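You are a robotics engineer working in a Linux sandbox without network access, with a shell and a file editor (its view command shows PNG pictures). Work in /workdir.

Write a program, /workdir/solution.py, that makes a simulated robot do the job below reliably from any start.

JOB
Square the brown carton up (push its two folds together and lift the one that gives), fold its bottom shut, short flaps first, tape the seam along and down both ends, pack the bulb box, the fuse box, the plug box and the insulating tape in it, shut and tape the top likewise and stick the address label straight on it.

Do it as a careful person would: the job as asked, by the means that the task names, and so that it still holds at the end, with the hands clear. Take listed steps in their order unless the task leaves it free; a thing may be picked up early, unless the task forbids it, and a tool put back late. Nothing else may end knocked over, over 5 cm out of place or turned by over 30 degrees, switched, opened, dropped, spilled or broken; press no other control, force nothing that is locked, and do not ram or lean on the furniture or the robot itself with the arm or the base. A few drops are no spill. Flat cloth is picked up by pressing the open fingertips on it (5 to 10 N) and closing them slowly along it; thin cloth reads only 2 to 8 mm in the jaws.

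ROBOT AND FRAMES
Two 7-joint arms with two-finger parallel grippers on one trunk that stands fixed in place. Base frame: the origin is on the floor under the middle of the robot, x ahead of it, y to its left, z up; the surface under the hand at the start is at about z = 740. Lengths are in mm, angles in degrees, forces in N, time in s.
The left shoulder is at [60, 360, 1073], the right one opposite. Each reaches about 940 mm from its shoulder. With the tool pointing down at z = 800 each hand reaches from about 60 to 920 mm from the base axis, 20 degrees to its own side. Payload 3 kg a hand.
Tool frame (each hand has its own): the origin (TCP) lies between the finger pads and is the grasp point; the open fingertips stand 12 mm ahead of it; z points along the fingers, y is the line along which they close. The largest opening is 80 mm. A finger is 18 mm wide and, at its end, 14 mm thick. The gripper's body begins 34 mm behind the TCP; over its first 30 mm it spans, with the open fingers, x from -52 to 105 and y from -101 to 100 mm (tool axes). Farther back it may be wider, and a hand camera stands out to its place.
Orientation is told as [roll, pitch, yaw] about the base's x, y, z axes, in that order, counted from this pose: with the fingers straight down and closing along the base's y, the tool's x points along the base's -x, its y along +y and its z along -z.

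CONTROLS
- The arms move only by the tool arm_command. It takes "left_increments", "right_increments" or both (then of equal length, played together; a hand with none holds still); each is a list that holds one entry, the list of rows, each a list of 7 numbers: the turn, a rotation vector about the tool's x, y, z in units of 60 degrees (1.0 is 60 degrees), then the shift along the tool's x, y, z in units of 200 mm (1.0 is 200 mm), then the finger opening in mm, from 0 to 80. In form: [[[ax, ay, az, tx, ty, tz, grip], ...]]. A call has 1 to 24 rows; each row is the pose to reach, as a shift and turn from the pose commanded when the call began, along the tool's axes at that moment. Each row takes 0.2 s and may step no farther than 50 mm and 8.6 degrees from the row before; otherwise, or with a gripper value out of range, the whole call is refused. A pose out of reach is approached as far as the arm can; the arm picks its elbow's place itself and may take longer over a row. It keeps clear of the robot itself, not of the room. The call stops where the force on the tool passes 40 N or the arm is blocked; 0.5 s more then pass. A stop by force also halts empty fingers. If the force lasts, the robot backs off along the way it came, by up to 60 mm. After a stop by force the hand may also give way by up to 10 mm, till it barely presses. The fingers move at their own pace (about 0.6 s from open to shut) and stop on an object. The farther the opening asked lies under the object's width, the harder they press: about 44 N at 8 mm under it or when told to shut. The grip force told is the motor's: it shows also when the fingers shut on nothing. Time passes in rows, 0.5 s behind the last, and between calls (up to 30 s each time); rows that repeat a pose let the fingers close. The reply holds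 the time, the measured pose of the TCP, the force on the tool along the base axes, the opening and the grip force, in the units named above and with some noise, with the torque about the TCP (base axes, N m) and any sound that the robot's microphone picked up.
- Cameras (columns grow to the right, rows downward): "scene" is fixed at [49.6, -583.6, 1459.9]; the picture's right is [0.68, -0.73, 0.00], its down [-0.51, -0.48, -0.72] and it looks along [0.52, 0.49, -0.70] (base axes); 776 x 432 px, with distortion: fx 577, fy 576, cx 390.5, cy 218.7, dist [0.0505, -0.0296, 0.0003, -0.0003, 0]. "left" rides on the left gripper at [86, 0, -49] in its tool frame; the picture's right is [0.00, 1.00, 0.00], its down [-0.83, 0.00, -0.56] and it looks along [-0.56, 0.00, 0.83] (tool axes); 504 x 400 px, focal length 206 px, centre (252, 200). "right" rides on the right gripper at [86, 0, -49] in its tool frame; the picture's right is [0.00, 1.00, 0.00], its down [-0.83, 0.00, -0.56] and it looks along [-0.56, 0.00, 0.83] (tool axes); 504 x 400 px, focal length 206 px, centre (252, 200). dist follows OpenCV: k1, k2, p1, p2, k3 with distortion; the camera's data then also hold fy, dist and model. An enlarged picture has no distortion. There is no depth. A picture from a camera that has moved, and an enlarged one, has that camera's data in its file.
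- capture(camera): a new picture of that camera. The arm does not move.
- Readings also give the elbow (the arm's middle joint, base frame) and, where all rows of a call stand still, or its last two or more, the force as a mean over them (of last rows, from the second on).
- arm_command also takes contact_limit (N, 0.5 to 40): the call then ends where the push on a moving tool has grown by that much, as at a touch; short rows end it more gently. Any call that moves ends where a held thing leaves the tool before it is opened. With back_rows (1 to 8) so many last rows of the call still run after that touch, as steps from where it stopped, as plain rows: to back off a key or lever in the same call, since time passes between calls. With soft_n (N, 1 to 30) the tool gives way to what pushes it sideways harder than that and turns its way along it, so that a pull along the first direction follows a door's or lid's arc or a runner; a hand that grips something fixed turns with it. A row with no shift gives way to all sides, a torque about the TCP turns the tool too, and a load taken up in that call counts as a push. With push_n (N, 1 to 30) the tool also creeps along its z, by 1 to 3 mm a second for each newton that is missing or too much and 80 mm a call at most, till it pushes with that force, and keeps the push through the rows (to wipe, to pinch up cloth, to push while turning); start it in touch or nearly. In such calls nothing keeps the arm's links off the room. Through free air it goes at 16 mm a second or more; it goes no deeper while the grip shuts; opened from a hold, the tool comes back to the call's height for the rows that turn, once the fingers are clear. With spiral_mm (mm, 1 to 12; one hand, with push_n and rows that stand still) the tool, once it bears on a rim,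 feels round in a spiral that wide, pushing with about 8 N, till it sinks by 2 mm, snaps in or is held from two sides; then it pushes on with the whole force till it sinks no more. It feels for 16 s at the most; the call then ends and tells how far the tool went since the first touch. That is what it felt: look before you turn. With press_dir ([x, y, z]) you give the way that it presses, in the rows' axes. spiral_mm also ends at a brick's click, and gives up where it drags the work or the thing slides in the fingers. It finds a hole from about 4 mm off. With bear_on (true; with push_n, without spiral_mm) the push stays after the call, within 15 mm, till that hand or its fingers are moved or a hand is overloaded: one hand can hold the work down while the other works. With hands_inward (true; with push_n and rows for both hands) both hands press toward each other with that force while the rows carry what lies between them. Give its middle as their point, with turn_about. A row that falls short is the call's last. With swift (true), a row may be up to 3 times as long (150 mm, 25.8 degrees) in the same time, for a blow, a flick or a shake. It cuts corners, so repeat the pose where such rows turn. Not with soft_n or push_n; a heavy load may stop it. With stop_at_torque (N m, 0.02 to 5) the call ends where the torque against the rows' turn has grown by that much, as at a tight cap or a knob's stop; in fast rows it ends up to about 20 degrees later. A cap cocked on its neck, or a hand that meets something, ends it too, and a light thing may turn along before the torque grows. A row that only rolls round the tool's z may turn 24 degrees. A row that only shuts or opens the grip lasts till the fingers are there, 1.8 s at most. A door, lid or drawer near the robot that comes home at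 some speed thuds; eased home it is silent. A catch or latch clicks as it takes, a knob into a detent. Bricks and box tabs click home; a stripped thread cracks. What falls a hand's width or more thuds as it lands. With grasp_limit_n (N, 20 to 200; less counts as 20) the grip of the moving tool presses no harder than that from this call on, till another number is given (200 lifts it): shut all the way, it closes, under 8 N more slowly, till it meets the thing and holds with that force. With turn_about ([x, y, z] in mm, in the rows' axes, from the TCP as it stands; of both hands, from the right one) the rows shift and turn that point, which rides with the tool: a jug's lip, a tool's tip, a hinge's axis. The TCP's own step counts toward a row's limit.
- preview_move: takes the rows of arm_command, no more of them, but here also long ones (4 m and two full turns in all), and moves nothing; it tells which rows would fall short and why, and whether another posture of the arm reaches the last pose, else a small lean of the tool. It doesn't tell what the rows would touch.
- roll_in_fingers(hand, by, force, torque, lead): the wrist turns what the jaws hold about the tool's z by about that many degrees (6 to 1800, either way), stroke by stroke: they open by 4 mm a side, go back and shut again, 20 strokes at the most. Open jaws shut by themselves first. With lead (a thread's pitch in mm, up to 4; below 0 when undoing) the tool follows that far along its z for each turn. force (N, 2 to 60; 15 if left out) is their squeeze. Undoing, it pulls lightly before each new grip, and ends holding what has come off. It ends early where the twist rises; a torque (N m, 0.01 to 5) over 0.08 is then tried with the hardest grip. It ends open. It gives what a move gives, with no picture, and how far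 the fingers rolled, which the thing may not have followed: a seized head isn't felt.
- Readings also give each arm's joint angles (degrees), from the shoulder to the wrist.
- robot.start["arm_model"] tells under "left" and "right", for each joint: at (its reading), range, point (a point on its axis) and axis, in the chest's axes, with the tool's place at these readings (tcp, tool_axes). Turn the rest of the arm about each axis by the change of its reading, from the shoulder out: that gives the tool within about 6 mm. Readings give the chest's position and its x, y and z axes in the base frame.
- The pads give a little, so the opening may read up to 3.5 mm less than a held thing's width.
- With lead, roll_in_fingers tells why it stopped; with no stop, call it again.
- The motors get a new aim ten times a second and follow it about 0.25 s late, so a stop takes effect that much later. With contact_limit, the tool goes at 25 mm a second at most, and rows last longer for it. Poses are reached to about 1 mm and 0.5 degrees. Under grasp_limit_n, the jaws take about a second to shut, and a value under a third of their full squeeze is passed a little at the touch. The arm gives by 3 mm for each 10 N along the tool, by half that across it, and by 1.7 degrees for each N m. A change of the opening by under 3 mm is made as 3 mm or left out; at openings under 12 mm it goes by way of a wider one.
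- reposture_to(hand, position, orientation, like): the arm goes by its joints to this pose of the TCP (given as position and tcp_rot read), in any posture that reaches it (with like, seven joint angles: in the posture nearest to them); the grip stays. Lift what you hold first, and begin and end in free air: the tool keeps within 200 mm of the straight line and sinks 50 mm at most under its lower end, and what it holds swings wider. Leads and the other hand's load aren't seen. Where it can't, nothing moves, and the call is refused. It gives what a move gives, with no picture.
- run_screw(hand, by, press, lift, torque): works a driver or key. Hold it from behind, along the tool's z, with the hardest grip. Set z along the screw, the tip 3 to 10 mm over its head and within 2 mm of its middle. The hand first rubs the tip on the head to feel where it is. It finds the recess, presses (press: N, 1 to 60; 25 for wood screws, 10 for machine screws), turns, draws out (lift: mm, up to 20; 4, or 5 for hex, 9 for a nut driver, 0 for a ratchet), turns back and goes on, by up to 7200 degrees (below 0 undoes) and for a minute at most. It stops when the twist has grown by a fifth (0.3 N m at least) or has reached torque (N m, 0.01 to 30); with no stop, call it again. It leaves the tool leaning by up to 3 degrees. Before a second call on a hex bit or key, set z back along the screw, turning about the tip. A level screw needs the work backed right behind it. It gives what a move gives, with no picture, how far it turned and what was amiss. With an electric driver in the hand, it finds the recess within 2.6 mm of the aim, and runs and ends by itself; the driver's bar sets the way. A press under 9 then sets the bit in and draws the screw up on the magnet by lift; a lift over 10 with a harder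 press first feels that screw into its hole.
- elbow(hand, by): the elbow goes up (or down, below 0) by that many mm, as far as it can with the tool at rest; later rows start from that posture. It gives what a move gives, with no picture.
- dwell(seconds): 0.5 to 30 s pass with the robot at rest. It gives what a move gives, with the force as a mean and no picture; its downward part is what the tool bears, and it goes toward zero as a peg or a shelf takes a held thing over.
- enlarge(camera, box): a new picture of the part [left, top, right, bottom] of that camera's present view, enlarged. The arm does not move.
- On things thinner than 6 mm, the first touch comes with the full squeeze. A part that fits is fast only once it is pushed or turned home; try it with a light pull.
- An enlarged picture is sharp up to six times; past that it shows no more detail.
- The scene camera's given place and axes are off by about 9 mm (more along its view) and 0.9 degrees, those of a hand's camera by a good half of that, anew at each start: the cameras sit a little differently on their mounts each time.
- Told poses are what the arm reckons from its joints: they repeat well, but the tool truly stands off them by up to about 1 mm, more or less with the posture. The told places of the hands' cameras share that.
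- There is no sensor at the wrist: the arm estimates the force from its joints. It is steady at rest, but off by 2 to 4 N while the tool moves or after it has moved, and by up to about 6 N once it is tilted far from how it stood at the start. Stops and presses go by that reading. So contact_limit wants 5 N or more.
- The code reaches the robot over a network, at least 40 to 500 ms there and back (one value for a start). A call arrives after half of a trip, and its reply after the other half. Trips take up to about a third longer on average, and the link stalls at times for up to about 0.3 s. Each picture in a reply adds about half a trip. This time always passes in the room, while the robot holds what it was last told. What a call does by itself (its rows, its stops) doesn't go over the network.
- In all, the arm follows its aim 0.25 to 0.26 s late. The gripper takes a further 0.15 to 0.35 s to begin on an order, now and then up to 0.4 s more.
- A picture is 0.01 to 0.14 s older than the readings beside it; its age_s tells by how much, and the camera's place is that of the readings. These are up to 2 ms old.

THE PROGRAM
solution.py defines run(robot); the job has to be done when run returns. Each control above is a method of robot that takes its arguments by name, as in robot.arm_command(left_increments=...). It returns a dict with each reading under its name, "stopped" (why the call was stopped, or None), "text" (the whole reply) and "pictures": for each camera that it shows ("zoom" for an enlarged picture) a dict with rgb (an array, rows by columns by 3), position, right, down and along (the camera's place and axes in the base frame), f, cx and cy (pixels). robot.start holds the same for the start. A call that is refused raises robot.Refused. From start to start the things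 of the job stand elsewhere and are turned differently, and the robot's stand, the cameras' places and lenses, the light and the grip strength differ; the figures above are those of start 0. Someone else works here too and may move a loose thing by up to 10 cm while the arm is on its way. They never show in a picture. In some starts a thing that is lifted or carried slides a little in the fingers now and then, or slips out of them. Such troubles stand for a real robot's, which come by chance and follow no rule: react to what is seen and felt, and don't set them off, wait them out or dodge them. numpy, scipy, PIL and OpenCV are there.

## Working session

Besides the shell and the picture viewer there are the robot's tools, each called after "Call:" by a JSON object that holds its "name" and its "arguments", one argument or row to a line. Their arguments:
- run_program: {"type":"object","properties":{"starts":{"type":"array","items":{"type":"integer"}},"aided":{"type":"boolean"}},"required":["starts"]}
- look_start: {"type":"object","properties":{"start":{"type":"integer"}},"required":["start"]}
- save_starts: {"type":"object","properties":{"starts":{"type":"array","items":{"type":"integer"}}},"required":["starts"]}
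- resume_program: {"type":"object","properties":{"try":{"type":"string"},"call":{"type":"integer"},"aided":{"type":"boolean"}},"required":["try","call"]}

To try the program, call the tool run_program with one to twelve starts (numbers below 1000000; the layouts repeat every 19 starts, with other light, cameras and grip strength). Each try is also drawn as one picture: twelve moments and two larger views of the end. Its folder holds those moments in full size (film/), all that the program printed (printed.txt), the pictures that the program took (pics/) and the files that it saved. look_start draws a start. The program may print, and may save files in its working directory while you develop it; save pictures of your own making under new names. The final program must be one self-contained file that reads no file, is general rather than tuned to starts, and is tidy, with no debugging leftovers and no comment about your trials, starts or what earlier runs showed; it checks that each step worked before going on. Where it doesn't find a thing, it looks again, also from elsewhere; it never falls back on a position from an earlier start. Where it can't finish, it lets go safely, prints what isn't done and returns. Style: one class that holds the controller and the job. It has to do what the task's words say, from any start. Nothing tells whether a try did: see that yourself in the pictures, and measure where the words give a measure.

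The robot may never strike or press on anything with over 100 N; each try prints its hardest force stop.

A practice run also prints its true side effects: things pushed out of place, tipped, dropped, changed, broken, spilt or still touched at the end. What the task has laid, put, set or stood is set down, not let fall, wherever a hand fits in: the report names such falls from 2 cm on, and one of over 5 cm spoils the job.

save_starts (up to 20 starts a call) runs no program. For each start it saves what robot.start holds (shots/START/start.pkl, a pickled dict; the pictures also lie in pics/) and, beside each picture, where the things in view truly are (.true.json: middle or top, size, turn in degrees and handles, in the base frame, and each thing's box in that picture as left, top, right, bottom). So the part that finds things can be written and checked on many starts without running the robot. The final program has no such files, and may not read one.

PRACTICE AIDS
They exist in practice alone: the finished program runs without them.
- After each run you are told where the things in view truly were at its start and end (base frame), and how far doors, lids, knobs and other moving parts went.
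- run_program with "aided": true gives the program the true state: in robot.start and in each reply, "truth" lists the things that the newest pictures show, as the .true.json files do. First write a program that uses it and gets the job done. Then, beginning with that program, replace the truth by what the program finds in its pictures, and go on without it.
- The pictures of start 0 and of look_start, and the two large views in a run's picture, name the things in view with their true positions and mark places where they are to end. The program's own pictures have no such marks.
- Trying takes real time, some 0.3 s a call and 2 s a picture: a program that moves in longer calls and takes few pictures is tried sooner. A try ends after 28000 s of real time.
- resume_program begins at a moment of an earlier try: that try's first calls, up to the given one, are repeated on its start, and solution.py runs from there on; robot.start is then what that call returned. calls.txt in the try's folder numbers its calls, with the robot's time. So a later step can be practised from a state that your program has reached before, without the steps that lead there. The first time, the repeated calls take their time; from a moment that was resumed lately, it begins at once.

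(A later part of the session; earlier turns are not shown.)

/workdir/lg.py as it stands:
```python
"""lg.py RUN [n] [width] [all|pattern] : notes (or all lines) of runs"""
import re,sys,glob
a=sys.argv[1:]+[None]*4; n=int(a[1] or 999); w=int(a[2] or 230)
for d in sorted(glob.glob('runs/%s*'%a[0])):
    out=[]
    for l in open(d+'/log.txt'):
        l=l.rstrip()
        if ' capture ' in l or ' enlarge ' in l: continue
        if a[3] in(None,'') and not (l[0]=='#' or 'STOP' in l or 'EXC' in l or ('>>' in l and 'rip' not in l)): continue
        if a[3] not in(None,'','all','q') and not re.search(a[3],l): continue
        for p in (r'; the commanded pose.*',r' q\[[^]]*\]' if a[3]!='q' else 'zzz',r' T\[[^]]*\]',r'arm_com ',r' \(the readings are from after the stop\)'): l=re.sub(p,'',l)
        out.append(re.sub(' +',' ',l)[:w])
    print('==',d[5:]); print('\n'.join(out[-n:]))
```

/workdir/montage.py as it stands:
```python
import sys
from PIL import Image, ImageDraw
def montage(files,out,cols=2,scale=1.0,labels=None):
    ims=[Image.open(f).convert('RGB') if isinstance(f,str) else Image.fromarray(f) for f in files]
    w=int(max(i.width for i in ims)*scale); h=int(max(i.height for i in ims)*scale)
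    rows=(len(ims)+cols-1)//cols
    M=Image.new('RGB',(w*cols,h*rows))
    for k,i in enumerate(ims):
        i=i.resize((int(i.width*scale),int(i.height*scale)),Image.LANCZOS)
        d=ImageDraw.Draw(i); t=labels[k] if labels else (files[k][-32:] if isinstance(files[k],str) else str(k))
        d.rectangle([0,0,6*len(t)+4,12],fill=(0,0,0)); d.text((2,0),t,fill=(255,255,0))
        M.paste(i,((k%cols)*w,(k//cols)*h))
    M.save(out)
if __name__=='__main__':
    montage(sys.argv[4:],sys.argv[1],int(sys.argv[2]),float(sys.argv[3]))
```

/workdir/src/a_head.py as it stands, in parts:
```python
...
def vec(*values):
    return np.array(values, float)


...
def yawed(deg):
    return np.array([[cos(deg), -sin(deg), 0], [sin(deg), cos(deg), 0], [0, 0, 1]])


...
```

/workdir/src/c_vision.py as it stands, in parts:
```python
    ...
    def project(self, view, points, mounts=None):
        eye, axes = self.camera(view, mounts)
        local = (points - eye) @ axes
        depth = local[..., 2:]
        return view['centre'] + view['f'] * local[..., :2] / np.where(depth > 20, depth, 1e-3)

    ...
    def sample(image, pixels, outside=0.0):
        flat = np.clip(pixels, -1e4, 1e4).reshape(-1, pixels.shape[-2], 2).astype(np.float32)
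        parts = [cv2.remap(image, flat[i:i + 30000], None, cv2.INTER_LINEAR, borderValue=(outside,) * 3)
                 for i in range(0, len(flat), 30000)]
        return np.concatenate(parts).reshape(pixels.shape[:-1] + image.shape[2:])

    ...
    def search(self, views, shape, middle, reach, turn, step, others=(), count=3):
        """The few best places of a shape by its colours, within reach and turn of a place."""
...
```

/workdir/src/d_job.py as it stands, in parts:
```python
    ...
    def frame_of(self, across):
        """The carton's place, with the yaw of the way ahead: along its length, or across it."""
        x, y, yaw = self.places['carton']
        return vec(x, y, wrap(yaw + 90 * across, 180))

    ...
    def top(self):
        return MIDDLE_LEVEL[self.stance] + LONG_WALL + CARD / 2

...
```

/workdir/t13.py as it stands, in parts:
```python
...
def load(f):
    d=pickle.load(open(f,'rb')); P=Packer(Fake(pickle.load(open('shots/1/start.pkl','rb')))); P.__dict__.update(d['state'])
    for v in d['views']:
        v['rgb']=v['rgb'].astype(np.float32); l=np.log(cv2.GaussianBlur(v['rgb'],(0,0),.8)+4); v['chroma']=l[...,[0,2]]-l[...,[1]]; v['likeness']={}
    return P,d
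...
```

```bash
cd /workdir && python3 - <<'E'
import re
for run in ('072_start1','072_start8','074_start8','074_start3', '074_start0'):
    L=open(f'runs/{run}/log.txt').read().split('\n')
    i=[k for k,l in enumerate(L) if l.startswith('# gun')][0]
    print('==',run)
    for l in L[i:i+42]:
        if 'repostu' in l or 'capture' in l or 'enlarge' in l or '|r' not in l and l[0]!='#': continue
        l=re.sub(r' q\[[^]]*\]','',l); l=re.sub(r'\|l.*\|r','|r',l); print(l.replace('arm_com ','')[:170])
E
```

```text
== 072_start1
# gun True [21.6 -6.4 17.4] true [24.2 -6.9 18.1] q0.65
194 t363 {'grasp_limit_n': 28}  |r [568 -128 1202] [19 72 -32] F[0 -1 -5] T[0.01 0.21 0.03] w22.0 g21
195 t364   |r [568 -128 1202] [19 72 -32] F[0 -1 -5] T[0.01 0.21 0.01] w22.0 g21
198 t370   |r [565 -131 1048] [19 72 -32] F[-1 1 -4] T[-0.31 0.04 0.0] w22.0 g21
199 t373   |r [558 -136 1049] [-15 72 -68] F[4 4 -4] T[0.5 -0.6 0.19] w24.6 g21 >>heard: rip
200 t377   |r [558 -137 1086] [-15 72 -68] F[2 4 -6] T[0.58 -0.65 -0.06] w24.6 g21 >>heard: rip, rip
201 t379   |r [560 -135 1085] [20 72 -32] F[-2 1 -5] T[-0.11 0.14 -0.03] w22.0 g21
202 t382   |r [522 -167 1117] [33 70 -19] F[0 2 -4] T[-0.19 0.13 0.19] w22.0 g21
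203 t383   |r [523 -167 1112] [33 70 -19] F[-2 2 -4] T[-0.23 0.06 0.11] w22.0 g21
204 t384   |r [523 -166 1110] [33 70 -19] F[-1 1 -3] T[-0.29 0.11 0.06] w22.0 g21
205 t385   |r [523 -167 1109] [33 70 -19] F[-2 3 -3] T[-0.33 0.12 0.06] w22.0 g21
206 t386   |r [523 -167 1109] [33 70 -19] F[-2 3 3] T[-0.34 0.12 0.07] w22.0 g21 >>heard: rip
207 t388   |r [523 -167 1109] [33 70 -19] F[-2 3 7] T[-0.39 0.16 0.07] w22.0 g21
# felt 4
208 t391   |r [488 -196 1109] [35 69 -17] F[0 2 6] T[0.0 -0.12 0.16] w22.0 g21 >>heard: rip
211 t399   |r [370 -296 1109] [35 69 -17] F[-2 4 8] T[0.02 -0.2 -0.01] w22.0 g21 >>heard: rip, rip, rip, rip, rip
212 t403   |r [299 -355 1106] [66 52 11] F[-1 2 -3] T[-0.39 0.08 0.03] w22.0 g21
215 t411   |r [225 -416 998] [84 17 22] F[-1 2 -3] T[-0.27 0.26 -0.03] w22.0 g21
216 t414   |r [233 -410 997] [84 5 23] F[-6 -2 -4] T[-0.56 0.48 0.06] w26.5 g21 >>heard: rip
217 t418   |r [234 -410 962] [85 5 23] F[-4 -1 -3] T[-0.53 0.52 0.13] w26.5 g21 >>heard: rip, rip
218 t423   |r [274 -376 1054] [24 71 -27] F[-2 -1 -7] T[0.08 0.16 -0.22] w22.1 g21 >>heard: snap
219 t424   |r [283 -368 1054] [1 73 -49] F[-3 0 -5] T[-0.09 0.07 -0.15] w22.1 g21
220 t426   |r [283 -368 1190] [1 73 -49] F[-1 2 -5] T[-0.13 0.03 0.04] w22.1 g21
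== 072_start8
# gun True [24.8 -7 17 ] true [24.1 -7 17.6] q0.77
185 t365 {'grasp_limit_n': 28}  |r [607 -79 1199] [20 72 -32] F[1 -4 -2] T[-0.14 0.18 0.03] w21.9 g21
186 t366   |r [607 -79 1199] [20 72 -32] F[1 -4 -2] T[-0.14 0.18 0.01] w21.9 g21
189 t372   |r [605 -81 1045] [20 72 -32] F[1 -2 -2] T[-0.29 0.18 0.19] w21.9 g21
190 t375   |r [598 -87 1046] [-15 73 -68] F[4 2 -3] T[0.63 -0.55 -0.01] w24.7 g21 >>heard: rip
191 t379   |r [598 -87 1082] [-16 72 -69] F[4 2 -4] T[0.37 -0.36 -0.03] w24.7 g21 >>heard: rip
192 t381   |r [600 -85 1082] [19 72 -32] F[-1 -2 -4] T[-0.09 0.33 -0.12] w21.9 g21
193 t384   |r [562 -117 1114] [33 70 -19] F[0 -2 -2] T[-0.19 0.33 -0.06] w21.9 g21
194 t386   |r [562 -116 1110] [33 70 -19] F[0 -2 -3] T[-0.24 0.32 0.09] w21.9 g21
195 t387   |r [562 -116 1109] [33 70 -19] F[1 -4 4] T[-0.16 0.24 0.0] w21.9 g21
196 t388   |r [562 -116 1109] [33 70 -19] F[1 -4 8] T[-0.23 0.26 0.0] w21.9 g21
# felt 2
197 t391   |r [527 -145 1109] [34 69 -18] F[2 -2 7] T[0.22 0.25 -0.01] w21.9 g21 >>heard: rip, rip
200 t400   |r [409 -244 1109] [35 69 -17] F[2 -1 10] T[0.12 0.12 -0.05] w21.9 g20 >>heard: rip, rip, rip, rip, rip
201 t403   |r [338 -302 1102] [67 52 11] F[1 0 -3] T[-0.17 0.44 0.15] w21.9 g21
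204 t413   |r [265 -362 996] [84 17 22] F[-1 -1 -3] T[-0.25 0.39 -0.03] w21.9 g21
205 t416   |r [273 -356 996] [85 5 23] F[-4 -4 -4] T[-0.57 0.75 -0.04] w26.9 g21 >>heard: rip
206 t420   |r [273 -356 961] [85 5 23] F[-2 -6 -3] T[-0.5 0.72 0.04] w26.9 g21 >>heard: rip, rip
207 t425   |r [312 -323 1050] [25 71 -26] F[1 -2 -2] T[-0.18 0.14 0.11] w24.5 g21 >>heard: snap
208 t426   |r [321 -316 1051] [0 73 -50] F[-1 -1 -4] T[-0.11 0.27 -0.09] w21.9 g21
209 t428   |r [320 -316 1187] [0 73 -50] F[0 -3 -3] T[-0.01 0.24 -0.18] w21.9 g21
218 t444   |r [527 -550 815] [0 -17 15] F[1 0 -5] T[-0.12 0.27 0.01] w21.9 g21
219 t448 {'contact_limit': 12, 'grasp_limit_n': 200}  |r [527 -550 770] [0 -17 15] F[0 0 -3] T[-0.28 0.29 -0.01] w21.9 g21
== 074_start8
# gun True [25.2 -6 17.9] true [23.9 -7.5 18.2] g21
173 t354 {'grasp_limit_n': 28}  |r [607 -81 1199] [19 71 -33] F[0 -2 -2] T[-0.3 0.22 0.02] w21.9 g21
174 t354   |r [607 -81 1199] [19 71 -33] F[0 -2 -2] T[-0.3 0.23 0.02] w21.9 g21
177 t361   |r [604 -84 1045] [19 71 -32] F[2 -2 -3] T[-0.05 0.37 0.03] w21.9 g21
178 t364   |r [597 -89 1045] [-14 72 -68] F[5 1 -2] T[0.56 -0.64 0.09] w24.7 g21 >>heard: rip
179 t368   |r [597 -90 1082] [-15 72 -68] F[3 0 -5] T[0.48 -0.32 -0.08] w24.7 g21
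180 t370   |r [600 -88 1082] [18 71 -33] F[1 -2 -4] T[0.0 0.43 -0.11] w21.9 g21
181 t372   |r [562 -120 1114] [32 69 -20] F[1 -3 -3] T[-0.16 0.34 0.13] w21.9 g22
182 t374   |r [562 -119 1109] [32 69 -20] F[-2 -2 0] T[-0.33 0.13 -0.08] w21.9 g21
183 t375   |r [562 -119 1109] [33 69 -19] F[-1 -2 4] T[-0.3 0.19 -0.04] w21.9 g20
184 t376   |r [562 -119 1109] [33 69 -19] F[-2 -2 10] T[-0.32 0.2 -0.04] w21.9 g21
# felt 2 w 21.9
185 t380   |r [527 -148 1109] [34 69 -18] F[2 -1 10] T[0.15 0.23 0.07] w21.9 g22
188 t388   |r [409 -246 1109] [34 68 -18] F[2 -2 13] T[0.06 0.0 -0.06] w21.9 g22 >>heard: snap
189 t392   |r [337 -304 1102] [66 51 10] F[-1 -1 -2] T[-0.3 0.39 0.03] w21.9 g20
192 t400   |r [263 -365 997] [84 17 21] F[-1 -1 -4] T[-0.14 0.47 0.06] w21.9 g21
193 t402   |r [268 -362 998] [84 18 21] F[-3 -5 -2] T[-0.47 0.78 -0.06] w22.1 g21
194 t403   |r [270 -360 997] [84 18 21] F[-4 -2 -6] T[-0.2 0.92 0.11] w22.4 g21
195 t404   |r [271 -359 998] [84 18 21] F[-4 -6 -5] T[-0.23 0.93 -0.02] w22.6 g21
196 t406   |r [272 -358 997] [84 18 21] F[-5 -5 -4] T[-0.41 0.83 -0.01] w23.0 g21
# felt 2 w 23.0
197 t408   |r [273 -358 997] [84 5 22] F[-3 -4 -2] T[-0.65 0.92 0.04] w26.9 g21
198 t412   |r [273 -358 963] [84 5 22] F[-6 -4 -2] T[-0.57 0.79 -0.04] w26.9 g21
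199 t417   |r [311 -325 1050] [23 71 -28] F[-1 -3 -2] T[-0.21 0.07 -0.14] w22.1 g21
200 t418   |r [320 -318 1051] [0 72 -50] F[0 -2 -4] T[0.02 0.31 -0.07] w22.1 g22
201 t420   |r [320 -317 1186] [0 72 -50] F[0 -4 -4] T[-0.01 0.32 -0.11] w22.1 g21
== 074_start3
# gun True [24.9 -6.9 17.3] true [23.7 -7.6 16.9] g26
186 t433 {'grasp_limit_n': 28}  |r [605 -77 1199] [19 72 -32] F[2 -3 -7] T[0.51 -0.27 -0.16] w22.0 g26
187 t434   |r [605 -77 1199] [19 72 -32] F[2 -3 -7] T[0.52 -0.27 -0.16] w22.0 g26
190 t442   |r [602 -80 1045] [19 72 -32] F[2 -4 -6] T[0.4 -0.23 -0.02] w22.0 g26
191 t445   |r [595 -85 1046] [-14 72 -67] F[6 3 -6] T[0.99 -1.02 0.09] w24.2 g26 >>heard: rip
192 t449   |r [595 -86 1083] [-14 72 -68] F[8 2 -7] T[1.17 -1.08 0.1] w24.2 g26 >>heard: rip, rip
193 t451   |r [597 -83 1082] [19 72 -32] F[2 -3 -7] T[0.4 -0.11 -0.05] w22.0 g27
194 t454   |r [559 -115 1114] [33 70 -19] F[2 -4 -5] T[0.37 -0.1 -0.15] w22.0 g26
195 t456   |r [560 -115 1109] [33 70 -19] F[3 -3 -5] T[0.21 -0.15 0.03] w22.0 g25
196 t458   |r [559 -115 1108] [33 70 -19] F[3 -3 -2] T[0.32 -0.18 0.02] w22.0 g26
197 t459   |r [559 -115 1108] [33 70 -19] F[3 -3 2] T[0.29 -0.18 0.02] w22.0 g26 >>heard: rip
198 t461   |r [559 -115 1108] [33 70 -19] F[3 -4 6] T[0.27 0.01 -0.07] w22.0 g26
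# felt 3 w 22.0
199 t464   |r [525 -144 1108] [35 69 -17] F[4 -3 4] T[0.87 -0.21 0.1] w22.0 g26 >>heard: rip
202 t474   |r [406 -243 1108] [35 69 -17] F[4 -1 8] T[0.63 -0.28 0.12] w22.0 g26 >>heard: rip, rip, rip, rip, rip
203 t477   |r [335 -302 1102] [67 52 11] F[1 -3 -6] T[0.43 -0.17 -0.05] w22.0 g26
206 t487   |r [263 -362 997] [85 17 22] F[4 -3 -6] T[0.33 -0.07 0.26] w22.0 g26
207 t488   |r [266 -360 997] [84 18 22] F[-2 -8 -7] T[0.03 0.11 -0.03] w22.0 g26 >>heard: rip
208 t490   |r [268 -358 998] [84 18 22] F[-3 -7 -6] T[-0.15 0.33 0.25] w22.3 g26
209 t491   |r [269 -356 998] [84 18 22] F[-2 -7 -7] T[-0.03 0.36 0.28] w22.6 g26
# felt 1 w 22.6
210 t494   |r [270 -356 998] [84 5 23] F[-2 -7 -5] T[-0.02 0.2 0.09] w26.0 g26
211 t498   |r [270 -357 963] [84 5 23] F[-1 -7 -4] T[-0.07 0.09 0.46] w26.0 g26 >>heard: rip, rip
212 t504   |r [309 -324 1050] [24 71 -27] F[2 -2 -6] T[0.43 -0.19 -0.16] w22.0 g26 >>heard: snap
213 t505   |r [319 -315 1052] [0 72 -50] F[2 -4 -5] T[0.46 -0.25 -0.04] w22.0 g26
214 t508   |r [319 -316 1187] [0 73 -50] F[2 -4 -7] T[0.67 -0.09 -0.06] w22.0 g26
== 074_start0
# gun True [23.5 -6.9 17.3] true [24.9 -7.3 17.5] g44
191 t421 {'grasp_limit_n': 28}  |r [586 -112 1200] [19 72 -32] F[-1 0 -2] T[-0.42 -0.23 0.16] w22.0 g26
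192 t422   |r [586 -112 1200] [19 72 -32] F[0 0 -2] T[-0.41 -0.22 0.17] w22.0 g26
195 t428   |r [582 -114 1045] [19 72 -32] F[0 -1 -2] T[-0.2 -0.48 0.36] w22.0 g26
196 t432   |r [576 -119 1048] [-14 72 -68] F[6 3 -3] T[0.46 -1.09 0.42] w23.8 g27 >>heard: rip
197 t436   |r [576 -120 1083] [-15 72 -68] F[5 3 -3] T[0.22 -1.21 0.3] w24.1 g27 >>heard: rip, rip
198 t438   |r [578 -118 1083] [19 72 -32] F[1 0 -1] T[-0.37 -0.45 0.55] w22.0 g26
199 t441   |r [540 -149 1115] [33 70 -19] F[0 0 -2] T[-0.31 -0.25 0.39] w22.0 g26
200 t442   |r [540 -149 1110] [33 70 -19] F[-1 0 -3] T[-0.41 -0.23 0.35] w22.0 g26
201 t444   |r [540 -150 1109] [33 70 -19] F[-1 0 -2] T[-0.38 -0.21 0.44] w22.0 g27
202 t445   |r [540 -150 1107] [33 70 -19] F[-1 0 0] T[-0.32 -0.19 0.48] w22.0 g27
203 t447   |r [540 -150 1107] [33 70 -19] F[-1 0 4] T[-0.33 -0.18 0.48] w22.0 g27 >>heard: rip
204 t448   |r [540 -150 1107] [33 70 -19] F[-1 0 10] T[-0.37 -0.16 0.48] w22.0 g27
# felt 4 w 22.0
205 t451   |r [505 -178 1107] [35 70 -17] F[2 0 11] T[-0.19 -0.5 0.41] w22.0 g26 >>heard: rip
208 t461   |r [387 -277 1108] [35 70 -17] F[2 1 12] T[0.19 -0.39 0.51] w22.0 g26 >>heard: rip, rip, rip, rip, rip
209 t464   |r [315 -335 1103] [66 52 11] F[0 0 -2] T[-0.27 -0.36 0.43] w22.0 g26
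212 t473   |r [241 -396 998] [84 18 22] F[0 0 -3] T[-0.62 -0.3 0.23] w22.0 g27
213 t475   |r [245 -393 998] [84 18 22] F[-4 -4 -2] T[-0.76 0.12 0.34] w22.0 g26 >>heard: rip
214 t476   |r [247 -392 997] [84 18 22] F[-4 -4 -2] T[-1.0 0.24 0.49] w22.0 g27
215 t478   |r [248 -390 998] [84 18 22] F[-5 -4 -2] T[-1.01 0.27 0.5] w22.4 g29
216 t479   |r [249 -390 998] [84 18 22] F[-5 -5 -1] T[-1.01 0.3 0.45] w22.8 g29
# felt 2 w 22.8
217 t482   |r [249 -389 998] [85 5 23] F[-3 -2 -2] T[-0.75 0.08 0.27] w25.9 g29
218 t485   |r [250 -389 963] [85 5 23] F[-4 -3 -2] T[-0.71 0.1 0.29] w25.9 g29 >>heard: rip, rip
219 t491   |r [289 -356 1052] [24 71 -28] F[1 0 -3] T[-0.3 -0.31 0.35] w22.0 g26 >>heard: snap
220 t492   |r [299 -349 1052] [1 73 -49] F[1 -1 -4] T[-0.26 -0.11 0.53] w22.0 g26
221 t494   |r [299 -349 1187] [0 73 -50] F[0 -1 -4] T[-0.33 -0.17 0.28] w22.0 g26
```

```bash
cd /workdir && python3 - <<'E'
import re
for run,ks in (('074_start1',(1,2)),('074_start2',(1,2,3)),('074_start15',(1,))):
    L=open(f'runs/{run}/log.txt').read().split('\n')
    I=[k for k,l in enumerate(L) if l.startswith('# gun')]
    for k in ks:
      i=I[k]
      print('==',run,k)
      for l in L[i:i+52]:
        if not l or 'repostu' in l or 'capture' in l or 'enlarge' in l or '|r' not in l and l[0]!='#': continue
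        if 'contact_limit' in l or 'LETGO' in l: break
        l=re.sub(r' q\[[^]]*\]','',l); l=re.sub(r' T\[[^]]*\]','',l); l=re.sub(r'\|l.*\|r','|r',l); print(re.sub(' +',' ',l.replace('arm_com ',''))[:120])
E
```

```text
== 074_start1 1
# gun True [24.1 -5.9 17.6] true [23.5 -7.1 18.3] g21
284 t526 {'grasp_limit_n': 28} |r [577 -129 1200] [19 72 -30] F[-2 2 -7] w22.0 g22
285 t527 |r [577 -129 1200] [19 72 -30] F[-2 2 -7] w22.0 g21
288 t532 |r [574 -131 1046] [19 72 -30] F[-1 2 -4] w22.0 g20
289 t536 |r [568 -136 1047] [-26 71 -77] F[2 4 -4] w26.0 g20 >>heard: rip
290 t540 |r [568 -138 1083] [-26 70 -77] F[2 5 -7] w26.0 g22
291 t542 |r [570 -135 1083] [19 71 -30] F[-1 1 -4] w22.0 g21
292 t545 |r [534 -168 1115] [33 69 -17] F[-2 2 -5] w22.0 g22
293 t546 |r [533 -168 1112] [33 69 -16] F[-1 0 2] w22.0 g21
294 t547 |r [534 -168 1111] [33 69 -16] F[-2 0 7] w22.0 g21
# felt 1 w 22.0
295 t550 |r [500 -199 1111] [34 69 -15] F[2 3 5] w22.0 g20
298 t559 |r [386 -302 1111] [34 68 -16] F[2 2 9] w22.0 g21 >>heard: snap
299 t562 |r [317 -364 1104] [66 51 13] F[1 0 -1] w22.0 g21
302 t571 |r [246 -428 998] [84 18 24] F[-2 0 -4] w22.0 g21
303 t572 |r [251 -426 998] [84 18 24] F[-4 -2 -3] w22.1 g20
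304 t573 |r [253 -423 998] [84 18 24] F[-6 -2 -2] w22.5 g21
305 t574 |r [253 -422 998] [84 18 24] F[-6 -4 -4] w22.8 g21
# felt 1 w 22.8
306 t577 |r [254 -423 998] [84 1 25] F[-7 -4 -4] w28.4 g21
307 t581 |r [254 -422 963] [84 1 25] F[-5 -3 -2] w28.4 g22
308 t586 |r [287 -391 1051] [34 69 -16] F[-1 1 -6] w22.1 g21
309 t588 |r [302 -379 1052] [1 72 -47] F[-3 1 -4] w22.0 g21
310 t589 |r [301 -379 1188] [0 72 -47] F[-2 0 -7] w22.0 g21
319 t604 |r [486 -602 815] [0 -18 11] F[-1 1 -6] w22.0 g21
== 074_start1 2
# gun True [22.9 -6.4 17.9] true [24.4 -7.3 17.8] g21
371 t683 {'grasp_limit_n': 28} |r [575 -128 1201] [19 71 -29] F[-2 1 -4] w22.0 g21
372 t684 |r [575 -128 1201] [19 71 -29] F[-2 1 -4] w22.0 g21
375 t690 |r [571 -130 1047] [19 71 -28] F[-1 0 -3] w22.0 g21
376 t694 |r [566 -136 1048] [-34 68 -85] F[4 5 -6] w27.2 g21 >>heard: rip
377 t698 |r [565 -137 1084] [-34 68 -85] F[3 5 -5] w27.2 g21
378 t700 |r [567 -133 1084] [19 71 -29] F[-2 0 -3] w22.0 g21
379 t703 |r [531 -169 1116] [32 69 -16] F[-1 1 -5] w22.0 g21
380 t704 |r [532 -168 1112] [34 69 -15] F[0 3 1] w22.0 g21
381 t705 |r [532 -168 1110] [35 68 -13] F[1 3 3] w22.0 g21
382 t707 |r [532 -168 1109] [35 68 -13] F[0 4 2] w22.1 g21
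383 t708 |r [532 -168 1109] [35 68 -13] F[0 4 7] w22.1 g21
# felt 3 w 22.1
384 t711 |r [499 -199 1108] [36 68 -12] F[1 4 5] w26.3 g21
387 t719 |r [387 -306 1106] [32 69 -16] F[-1 3 -4] w22.0 g20
388 t723 |r [320 -369 1104] [66 51 14] F[0 3 -4] w22.0 g21
391 t731 |r [250 -436 997] [84 17 25] F[0 2 -5] w22.0 g22 >>heard: snap
392 t732 |r [255 -431 998] [84 17 25] F[-2 2 -4] w22.0 g21
393 t734 |r [256 -430 998] [84 17 25] F[-1 1 -4] w22.0 g21
394 t735 |r [258 -429 997] [84 17 25] F[-3 0 -4] w22.0 g21
395 t736 |r [259 -428 998] [84 17 25] F[-2 0 -5] w22.0 g21
396 t737 |r [260 -426 998] [84 17 25] F[-1 0 -5] w22.0 g21
397 t738 |r [261 -425 998] [84 17 25] F[-2 0 -4] w22.0 g21
398 t739 |r [263 -424 998] [84 17 25] F[-1 1 -4] w22.0 g21
399 t740 |r [263 -423 998] [84 17 25] F[-2 0 -3] w22.0 g21
400 t742 |r [265 -422 998] [84 17 25] F[-2 1 -4] w22.0 g21
401 t743 |r [266 -421 998] [84 17 25] F[-1 3 -4] w22.0 g21
402 t744 |r [267 -420 998] [84 17 25] F[-2 2 -4] w22.0 g21
403 t745 |r [268 -419 998] [84 17 25] F[-2 1 -3] w22.0 g21
404 t746 |r [269 -418 998] [84 17 25] F[-2 1 -4] w22.0 g21
405 t747 |r [271 -417 998] [84 17 25] F[-2 0 -4] w22.0 g21
# FAIL RuntimeError('the hand feels nothing where it should') tape:1611/stroke:1585/feel:2039/feel:380
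== 074_start2 1
# gun True [23.4 -8.7 16.7] true [23.6 -6.6 17.1] g39
480 t968 {'grasp_limit_n': 28} |r [715 -30 1127] [20 72 -42] F[1 2 1] w22.1 g23
481 t969 |r [715 -30 1127] [20 72 -42] F[1 2 1] w22.1 g24
484 t975 |r [712 -32 972] [20 72 -42] F[1 3 2] w22.1 g24
485 t978 |r [704 -36 974] [-14 73 -77] F[7 5 1] w24.6 g25 >>heard: rip
486 t982 |r [704 -36 1010] [-16 73 -78] F[5 5 0] w24.6 g26 >>heard: rip, rip
487 t984 |r [707 -35 1010] [19 72 -42] F[0 3 2] w22.1 g24
488 t987 |r [663 -60 1041] [34 70 -28] F[1 4 2] w22.1 g23
489 t988 |r [664 -59 1037] [34 70 -28] F[0 2 3] w22.1 g23
490 t989 |r [664 -59 1036] [34 70 -28] F[3 2 6] w22.1 g23
491 t991 |r [664 -59 1035] [34 70 -28] F[3 2 10] w22.1 g23 >>heard: rip
492 t992 |r [664 -59 1035] [34 70 -28] F[3 2 13] w22.1 g23
# felt 3 w 22.1
493 t995 |r [624 -82 1035] [36 70 -26] F[2 4 10] w22.1 g24 >>heard: rip
496 t1004 |r [491 -159 1035] [36 70 -26] F[3 4 11] w22.1 g23 >>heard: rip, rip, rip, rip, rip
497 t1008 |r [411 -205 1030] [68 52 2] F[2 4 1] w22.1 g23
500 t1017 |r [328 -252 924] [85 18 12] F[1 4 1] w22.1 g23
501 t1018 |r [332 -250 925] [85 18 12] F[-3 0 1] w22.1 g24 >>heard: rip
502 t1020 |r [335 -249 925] [84 18 12] F[-5 0 3] w22.1 g24
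503 t1021 |r [336 -248 925] [84 18 12] F[-5 -1 1] w22.4 g25
504 t1022 |r [338 -247 924] [84 18 12] F[-6 -2 2] w22.7 g26
# felt 2 w 22.7
505 t1024 |r [338 -247 924] [84 5 14] F[-4 -1 2] w26.2 g25
506 t1028 |r [338 -247 890] [85 5 13] F[-2 0 4] w26.2 g26 >>heard: rip, rip
507 t1034 |r [382 -222 978] [25 72 -36] F[0 2 2] w22.1 g23 >>heard: snap
508 t1035 |r [393 -215 979] [0 73 -60] F[0 3 0] w22.1 g23
509 t1037 |r [392 -216 1114] [0 73 -60] F[1 3 1] w22.1 g23
519 t1054 |r [473 -479 812] [0 -17 16] F[0 1 -2] w22.1 g23
== 074_start2 2
# gun True [20.7 -7.1 16.8] true [23.6 -7.8 17.4] g39
562 t1123 {'grasp_limit_n': 28} |r [714 -31 1130] [20 72 -42] F[1 2 0] w22.1 g24
563 t1124 |r [714 -31 1130] [20 72 -42] F[1 2 0] w22.1 g23
566 t1130 |r [711 -33 976] [20 72 -42] F[2 3 2] w22.1 g23
567 t1134 |r [704 -37 977] [-26 72 -90] F[7 8 1] w25.9 g24 >>heard: rip
568 t1137 |r [704 -38 1014] [-26 71 -90] F[8 6 -1] w25.9 g24 >>heard: rip, rip
569 t1139 |r [706 -36 1013] [19 72 -42] F[0 0 1] w22.1 g23
570 t1143 |r [664 -60 1045] [34 70 -28] F[3 2 1] w22.1 g23
571 t1144 |r [664 -59 1040] [34 70 -28] F[1 3 2] w22.1 g23
572 t1146 |r [663 -59 1038] [34 70 -28] F[2 2 2] w22.1 g23
573 t1147 |r [664 -60 1037] [34 70 -28] F[2 3 2] w22.1 g23
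574 t1148 |r [664 -60 1037] [34 70 -28] F[2 3 8] w22.1 g22 >>heard: rip
575 t1149 |r [664 -60 1037] [34 70 -28] F[2 3 10] w22.1 g23
# felt 4 w 22.1
576 t1152 |r [624 -82 1037] [35 70 -27] F[4 4 11] w22.1 g23 >>heard: rip
579 t1161 |r [490 -158 1037] [36 70 -26] F[2 6 12] w22.1 g23 >>heard: rip, rip, rip, rip
580 t1165 |r [409 -203 1033] [68 52 2] F[1 3 0] w22.1 g23
583 t1173 |r [324 -250 925] [84 18 12] F[0 2 2] w22.1 g23
584 t1175 |r [329 -248 925] [84 18 12] F[-4 0 2] w22.1 g23 >>heard: rip
585 t1176 |r [331 -247 926] [84 18 12] F[-4 -1 2] w22.4 g24
586 t1177 |r [332 -246 926] [84 18 12] F[-6 0 1] w22.7 g25
# felt 1 w 22.7
587 t1180 |r [332 -246 926] [85 1 13] F[-4 0 2] w27.5 g25
588 t1183 |r [332 -247 890] [85 1 13] F[-2 1 3] w27.5 g25
589 t1189 |r [375 -223 981] [35 70 -28] F[1 2 1] w24.0 g22 >>heard: snap
590 t1191 |r [391 -214 983] [0 73 -60] F[2 4 1] w22.1 g21
591 t1192 |r [391 -213 1117] [0 73 -61] F[2 2 0] w22.1 g21
600 t1208 |r [475 -475 813] [0 -17 16] F[1 0 -3] w22.1 g21
== 074_start2 3
# gun True [22.4 -7.2 17 ] true [23.8 -7.1 17 ] g39
641 t1275 {'grasp_limit_n': 28} |r [717 -39 1128] [20 72 -43] F[1 2 1] w22.1 g24
642 t1276 |r [717 -39 1128] [20 72 -43] F[1 2 1] w22.1 g24
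645 t1281 |r [712 -41 974] [20 72 -43] F[0 3 3] w22.1 g24
646 t1285 |r [706 -45 975] [-34 69 -101] F[7 6 2] w26.2 g24 >>heard: rip
647 t1289 |r [706 -45 1012] [-35 69 -102] F[7 6 -1] w26.6 g25 >>heard: rip, rip
648 t1292 |r [707 -44 1011] [20 72 -44] F[1 1 2] w22.1 g22
649 t1294 |r [664 -67 1043] [33 70 -30] F[2 4 1] w22.1 g23
650 t1296 |r [664 -67 1038] [34 70 -30] F[1 2 1] w22.1 g23
651 t1297 |r [664 -67 1037] [34 70 -30] F[1 4 3] w22.1 g23
652 t1298 |r [664 -67 1037] [34 70 -30] F[1 4 7] w22.1 g23 >>heard: rip
653 t1300 |r [665 -67 1036] [35 69 -29] F[3 5 10] w22.1 g23
# felt 3 w 22.1
654 t1303 |r [624 -88 1037] [35 69 -29] F[4 2 13] w22.1 g23 >>heard: rip
657 t1311 |r [487 -159 1037] [36 70 -28] F[3 3 13] w22.1 g23 >>heard: rip, rip, rip, rip
658 t1315 |r [404 -202 1031] [67 52 0] F[1 4 1] w22.1 g22
661 t1323 |r [318 -248 927] [85 16 10] F[-8 0 11] w22.4 g24
662 t1324 |r [323 -245 927] [85 16 10] F[-10 -2 12] w22.4 g24
663 t1326 |r [325 -244 927] [85 16 10] F[-15 -3 12] w22.4 g24
664 t1327 |r [326 -243 927] [85 16 10] F[-15 -5 14] w22.4 g24
665 t1328 |r [327 -243 927] [85 16 10] F[-17 -6 15] w22.4 g24
666 t1329 |r [330 -242 927] [85 16 10] F[-10 -3 12] w22.4 g24
667 t1330 |r [330 -242 927] [85 16 10] F[-10 -4 13] w22.4 g25
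668 t1332 |r [332 -240 927] [85 16 10] F[-9 -1 11] w22.4 g24
669 t1333 |r [333 -240 927] [85 16 10] F[-11 -3 11] w22.4 g24
670 t1334 |r [336 -239 927] [85 16 10] F[-10 -1 12] w22.4 g24
671 t1335 |r [336 -239 927] [85 16 10] F[-12 -2 11] w22.4 g24
672 t1336 |r [339 -237 927] [85 16 10] F[-8 -2 12] w22.4 g24
673 t1338 |r [340 -237 927] [85 16 10] F[-10 -3 14] w22.4 g24
674 t1339 |r [340 -236 927] [85 16 10] F[-11 -3 11] w22.4 g24
675 t1340 |r [342 -236 928] [85 16 10] F[-11 -3 11] w22.4 g24
# FAIL RuntimeError('the hand feels nothing where it should') tape:1611/stroke:1585/feel:2039/feel:380
== 074_start15 1
# gun True [22.9 -8.7 16.7] true [24.2 -6.9 17.3] g33
513 t1074 {'grasp_limit_n': 28} |r [647 -177 1128] [20 72 -41] F[0 0 -5] w22.1 g33
514 t1074 |r [647 -177 1128] [20 72 -41] F[0 0 -5] w22.1 g33
517 t1080 |r [644 -178 974] [20 72 -41] F[0 0 -5] w22.1 g33
518 t1084 |r [637 -182 975] [-12 73 -76] F[6 4 -4] w23.4 g33 >>heard: rip
519 t1087 |r [637 -182 1011] [-13 73 -76] F[5 4 -6] w23.4 g33 >>heard: rip, rip
520 t1089 |r [639 -182 1010] [20 73 -41] F[-1 0 -5] w22.1 g33
521 t1092 |r [596 -206 1043] [33 70 -28] F[0 -1 -4] w22.1 g33
522 t1094 |r [596 -206 1038] [34 70 -27] F[-1 0 -4] w22.1 g33
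523 t1095 |r [596 -206 1037] [34 70 -27] F[-1 0 -4] w22.1 g33
524 t1097 |r [596 -206 1034] [34 70 -27] F[0 0 -3] w22.1 g33
525 t1098 |r [596 -206 1033] [34 70 -27] F[-1 0 -2] w22.1 g33
526 t1100 |r [596 -206 1033] [34 70 -27] F[-1 0 2] w22.1 g33 >>heard: rip
527 t1101 |r [596 -206 1033] [34 70 -28] F[-2 0 7] w22.1 g33
# felt 5 w 22.1
528 t1104 |r [557 -229 1033] [36 70 -26] F[1 2 6] w22.1 g33 >>heard: rip
531 t1113 |r [424 -306 1033] [36 70 -26] F[1 0 10] w22.1 g33 >>heard: rip, rip, rip, rip, rip
532 t1116 |r [342 -352 1030] [68 52 2] F[0 0 -5] w22.1 g33
535 t1125 |r [260 -399 925] [85 17 13] F[-1 -1 -4] w22.1 g33
536 t1127 |r [264 -397 924] [84 18 13] F[-8 -3 -5] w22.1 g34 >>heard: rip
537 t1128 |r [267 -396 924] [84 18 13] F[-10 -4 -3] w22.1 g33
538 t1129 |r [268 -395 925] [84 18 13] F[-9 -5 -4] w22.1 g32
539 t1130 |r [269 -395 925] [84 18 13] F[-10 -6 -4] w22.1 g32
540 t1132 |r [270 -393 925] [84 18 13] F[-8 -4 -6] w22.1 g33
541 t1133 |r [272 -392 925] [84 18 13] F[-8 -3 -5] w22.1 g33
542 t1134 |r [273 -392 924] [84 18 13] F[-8 -4 -4] w22.1 g33
543 t1135 |r [274 -391 925] [84 18 13] F[-8 -4 -4] w22.1 g33
544 t1136 |r [276 -391 925] [84 18 13] F[-7 -4 -4] w22.1 g32
545 t1138 |r [277 -390 925] [84 18 13] F[-7 -4 -4] w22.1 g34
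546 t1139 |r [278 -389 925] [84 19 13] F[-9 -4 -4] w22.1 g33
547 t1140 |r [280 -388 925] [84 19 13] F[-9 -4 -4] w22.1 g33
548 t1141 |r [282 -387 925] [84 18 13] F[-7 -4 -5] w22.1 g33
549 t1143 |r [282 -387 925] [84 18 13] F[-9 -4 -4] w22.1 g33
# FAIL RuntimeError('the hand feels nothing where it should') tape:1611/stroke:1585/feel:2039/feel:380
```

```bash
cd /workdir && cat t17.py; ls runs/074_start*/v*_tape.pkl; grep -a '^# tape' runs/074_*/log.txt
```

```text
from t13 import *
import glob
ims=[];names=[]
for f in sorted(glob.glob('runs/072_*/v*_tape.pkl')):
    P,d=load(f); v=d['views'][0]; o,A=d['origin'],d['axes']
    ys=np.arange(-70,71.); top=[(x,0) for x in np.arange(-20,113.)]; wall=[(113.5,-z) for z in np.arange(0,100.)]
    pts=np.array([[(x,y,z) for y in ys] for x,z in top+wall])@A.T+o
    px=P.project(v,pts); im=P.sample(v['rgb'],px); ch=P.sample(v['chroma'],px)
    a=(255*(im/255)**.6).astype('uint8'); c=np.clip((ch[...,0]-ch[...,1]-.3)*200,0,255).astype('uint8')
    ims.append(np.vstack([a,np.dstack([c]*3)])); names.append(f[14:-9])
    D=ch[...,0]-ch[...,1]; mid=np.abs(ys)<15; side=(np.abs(ys)>34)&(np.abs(ys)<60)
    dd=np.median(D[:,mid],1)-np.median(D[:,side],1)
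    print(names[-1],v['hand'][0],'top',np.round(100*dd[5:133:16]).astype(int),'wall',np.round(100*dd[133::6]).astype(int))
montage(ims,'v/a.png',7,1.2,names)
runs/074_start0/v245_tape.pkl
runs/074_start0/v250_tape.pkl
runs/074_start1/v247_tape.pkl
runs/074_start1/v335_tape.pkl
runs/074_start15/v251_tape.pkl
runs/074_start15/v256_tape.pkl
runs/074_start2/v239_tape.pkl
runs/074_start2/v244_tape.pkl
runs/074_start2/v536_tape.pkl
runs/074_start2/v616_tape.pkl
runs/074_start3/v238_tape.pkl
runs/074_start3/v244_tape.pkl
runs/074_start3/v533_tape.pkl
runs/074_start3/v538_tape.pkl
runs/074_start8/v227_tape.pkl
runs/074_start0/log.txt:# tape 1 True 3
runs/074_start0/log.txt:# tape -1 True 3
runs/074_start1/log.txt:# tape 1 False 1
runs/074_start1/log.txt:# tape 1 False 1
runs/074_start15/log.txt:# tape 1 True 3
runs/074_start15/log.txt:# tape -1 True 3
runs/074_start2/log.txt:# tape 1 True 3
runs/074_start2/log.txt:# tape -1 True 3
runs/074_start2/log.txt:# tape 1 False 3
runs/074_start2/log.txt:# tape 1 False 3
runs/074_start3/log.txt:# tape 1 True 3
runs/074_start3/log.txt:# tape -1 True 3
runs/074_start3/log.txt:# tape 1 True 3
runs/074_start3/log.txt:# tape -1 True 3
runs/074_start8/log.txt:# tape 1 False 1
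```

```bash
cd /workdir && cat t13.py | head -30; cat > t17.py <<'E'
from t13 import *
import glob,sys
ims=[];names=[]
for f in sorted(glob.glob('runs/%s*/v*_tape.pkl'%sys.argv[1])):
    P,d=load(f); v=d['views'][0]; fr=P.frame_of(False)+(0,0,90-90*d['end']); o,A=vec(fr[0],fr[1],P.top()),yawed(fr[2])
    ys=np.arange(-70,71.); top=[(x,0) for x in np.arange(-20,113.)]; wall=[(113.5,-z) for z in np.arange(0,100.)]
    pts=np.array([[(x,y,z) for y in ys] for x,z in top+wall])@A.T+o
    px=P.project(v,pts); im=P.sample(v['rgb'],px); ch=P.sample(v['chroma'],px)
    a=(255*(im/255)**.6).astype('uint8'); c=np.clip((ch[...,0]-ch[...,1]-.3)*200,0,255).astype('uint8')
    ims.append(np.vstack([a,np.dstack([c]*3)])); names.append(f[14:-9])
montage(ims,'v/a.png',8,1.1,names)
E
python3 t17.py 074
```

```text
from dry2 import *
from montage import montage
np.set_printoptions(precision=1)
def load(f):
    d=pickle.load(open(f,'rb')); P=Packer(Fake(pickle.load(open('shots/1/start.pkl','rb')))); P.__dict__.update(d['state'])
    for v in d['views']:
        v['rgb']=v['rgb'].astype(np.float32); l=np.log(cv2.GaussianBlur(v['rgb'],(0,0),.8)+4); v['chroma']=l[...,[0,2]]-l[...,[1]]; v['likeness']={}
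    return P,d
def draw(P,v,solids,others=(),k=1.5):
    im=cv2.resize((255*(v['rgb']/255)**.6).astype('uint8'),None,fx=k,fy=k)
    o,s,n=P.outline(v,solids,others)
    for p in P.project(v,P.on_solids(solids,o,s)): cv2.circle(im,tuple(((p+.5)*k).astype(int)),1,(0,255,255),-1)
    return im
if __name__=='__main__':
    ims=[]
    def shape(seat):
        axes = about(LEFT, seat[2]) @ FINGERS_DOWN
        S=[solid((-33, 0, 29), (64, 9, 15), colour='red'), solid((90, 24.5, 28), (53, 53, 24), colour='orange', sides=24),solid((194.2,-36.5,28),(12.5,12.5,24),colour='orange',sides=12)]
        return moved(S, vec(seat[0], 0, seat[1]) - 29 * axes[:, 2], axes)
    for f in ('v183','v191'):
        P,d=load(f'runs/066_start1/{f}_gun.pkl'); ims.append(draw(P,d['views'][0],moved(shape((3,0,22.4)),*d['pose'])))
    montage(ims,'v/a.png',2,1,['a','b'])
```

View /workdir/v/a.png

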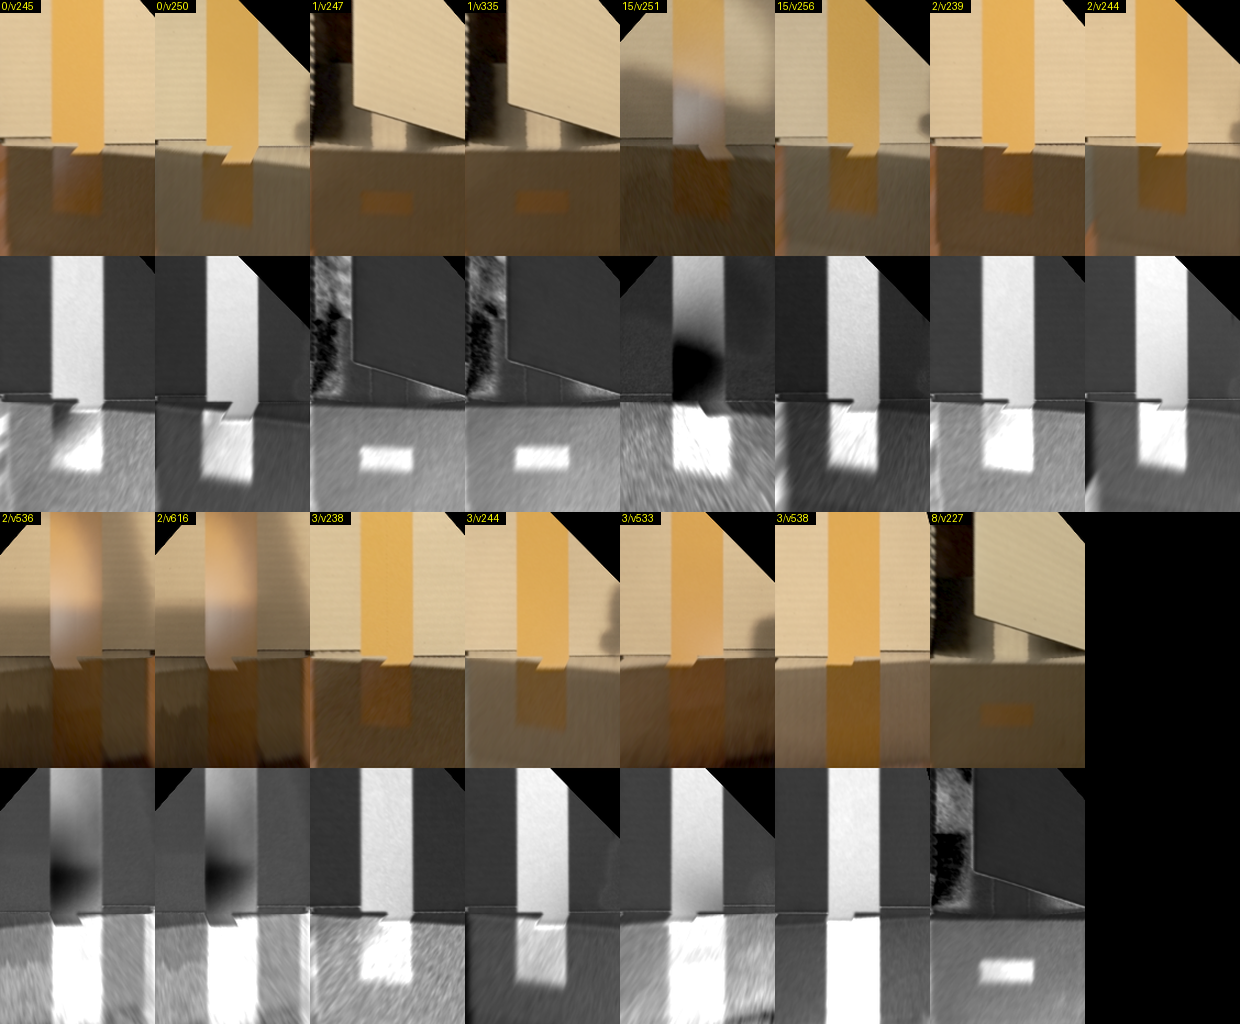

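```bash
cd /workdir && ls runs/074_start0 | grep -v pkl; cat runs/074_start0/printed.txt | head; python3 lg.py 074_start0 14 170 all; python3 - <<'E'
import pickle,glob,json,numpy as np
X=json.load(open('truth19.json'))
for d in sorted(glob.glob('runs/06[4-9]*')+glob.glob('runs/07*')):
    fs=sorted(glob.glob(d+'/v*_carton.pkl'))
    if not fs: continue
    try: D=pickle.load(open(fs[0],'rb'))
    except Exception as e: continue
    lay=D['state'].get('layout'); 
    if lay is None: continue
    out=[]
    for k,v in D['truth'].items():
        t=X[str(lay)].get(k)
        if t and 'centre' in t and 'wall' not in k and 'flap' not in k and 'carton' not in k:
            e=np.linalg.norm(np.array(v['centre'])-t['centre'])
            if e>4: out.append((k,round(e)))
    print(d[5:],lay,out)
E
```

```text
calls.txt
film
film.png
log.txt
pics
printed.txt
solution.py
Trouble: stopped (right hand): the held thing left the tool; the commanded pose is now the measured one
CRASH TypeError("can't multiply sequence by non-int of type 'numpy.bool'") attempt:1881/let_go:2045/let_go:1875
== 074_start0
456 repostu t1030 STOP stopped (right hand): the held thing left the tool
# FAIL RuntimeError('stopped (right hand): the held thing left the tool
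# LETGO ('right', 'tape gun')
457 dwell t1032 {'seconds': 1} |l [513 -194 960] [0 -28 -24] F[1 1 1] w80.1 g0 |r [555 -450 1090] [29 -12 -16] F[0 -2 0] w0.0 g34
458 t1036 |l [500 -202 1110] [0 -28 -24] F[1 2 -2] w80.1 g0
459 t1039 {'grasp_limit_n': 200} |r [555 -449 1090] [29 -12 -16] F[0 -2 0] w79.4 g0
# again tape gun
460 repostu t1042 |l [587 298 1163] [11 -12 -11] F[0 0 0] w80.1 g0
461 repostu t1044 |l [330 559 1130] [0 0 0] F[1 1 -2] w80.1 g0
462 repostu t1046 |r [530 -405 1038] [6 5 29] F[-1 0 0] w79.4 g0
463 repostu t1048 |r [547 -398 1031] [-6 34 67] F[0 -1 0] w79.4 g0
464 t1049 |r [547 -398 1031] [-6 34 66] F[0 -1 0] w79.4 g0
# again tape gun [441.5 -331.8 -18.1] None err [1.4 -0.6 0.9]
# FAIL TypeError("can't multiply sequence by non-int of type 'numpy.bool'") let_go:1875
064_start1 1 []
064_start15 15 []
064_start2 2 []
064_start8 8 []
066_start1 1 [('red tape gun', 10)]
072_start1 1 []
072_start15 15 []
072_start2 2 []
072_start5 5 []
072_start6 6 []
072_start8 8 []
074_start0 0 []
074_start1 1 []
074_start15 15 []
074_start2 2 []
074_start3 3 []
074_start8 8 []
```

```bash
cd /workdir && grep -a '^# near\|^# again' runs/07[24]*/log.txt | awk '{d=0; for(i=1;i<=NF;i++) if ($i ~ /^[0-9.]+$|inf/ && $(i+1) ~ /^\[/){d=$i;break}; if (d>9 || d=="inf" || $2=="again") print}' | cut -c6-170; grep -a 'left the tool' runs/*/log.txt | cut -c1-90; grep -a '^# carton' runs/07[24]*/log.txt | python3 -c "
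import sys,re
for l in sys.stdin:
    m=re.search(r'moved \[(.*?)\]',l); v=[float(x) for x in m.group(1).split()]
    if max(abs(v[0]),abs(v[1]))>22: print(l[5:150].strip())"
```

```text
072_start1/log.txt:# near bulb box 9.217541356921796 [346.8 -4.5 -16.1] err [-9.2 2.5 -0.1] q0.20
074_start0/log.txt:# again tape gun
074_start0/log.txt:# again tape gun [441.5 -331.8 -18.1] None err [1.4 -0.6 0.9] 
074_start1/log.txt:# near tape gun 14.0 [481.4 -598.1 10.4] err [3 3 -0.6] q0.47
074_start15/log.txt:# near fuse box inf [394.7 105.8 -98.8] err [-0.3 0.8 0.2] q0.00
074_start15/log.txt:# again fuse box
074_start15/log.txt:# again fuse box [395.4 105.4 -99.6] (66, 42, 24) err [0.4 0.4 -0.6] 
074_start8/log.txt:# near tape gun 10.7 [512 -554.3 15.6] err [2.9 2.2 -0.4] q0.55
runs/052_start15/log.txt:1 arm_com t896.7  stopped in row 16 (right hand): the held thing 
runs/072_start8/log.txt:345 repostu t719  STOP stopped (right hand): the held thing left t
runs/072_start8/log.txt:# FAIL RuntimeError('a move was stopped: stopped (right hand): the
runs/074_start0/log.txt:456 repostu t1030  STOP stopped (right hand): the held thing left 
runs/074_start0/log.txt:# FAIL RuntimeError('stopped (right hand): the held thing left the
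```

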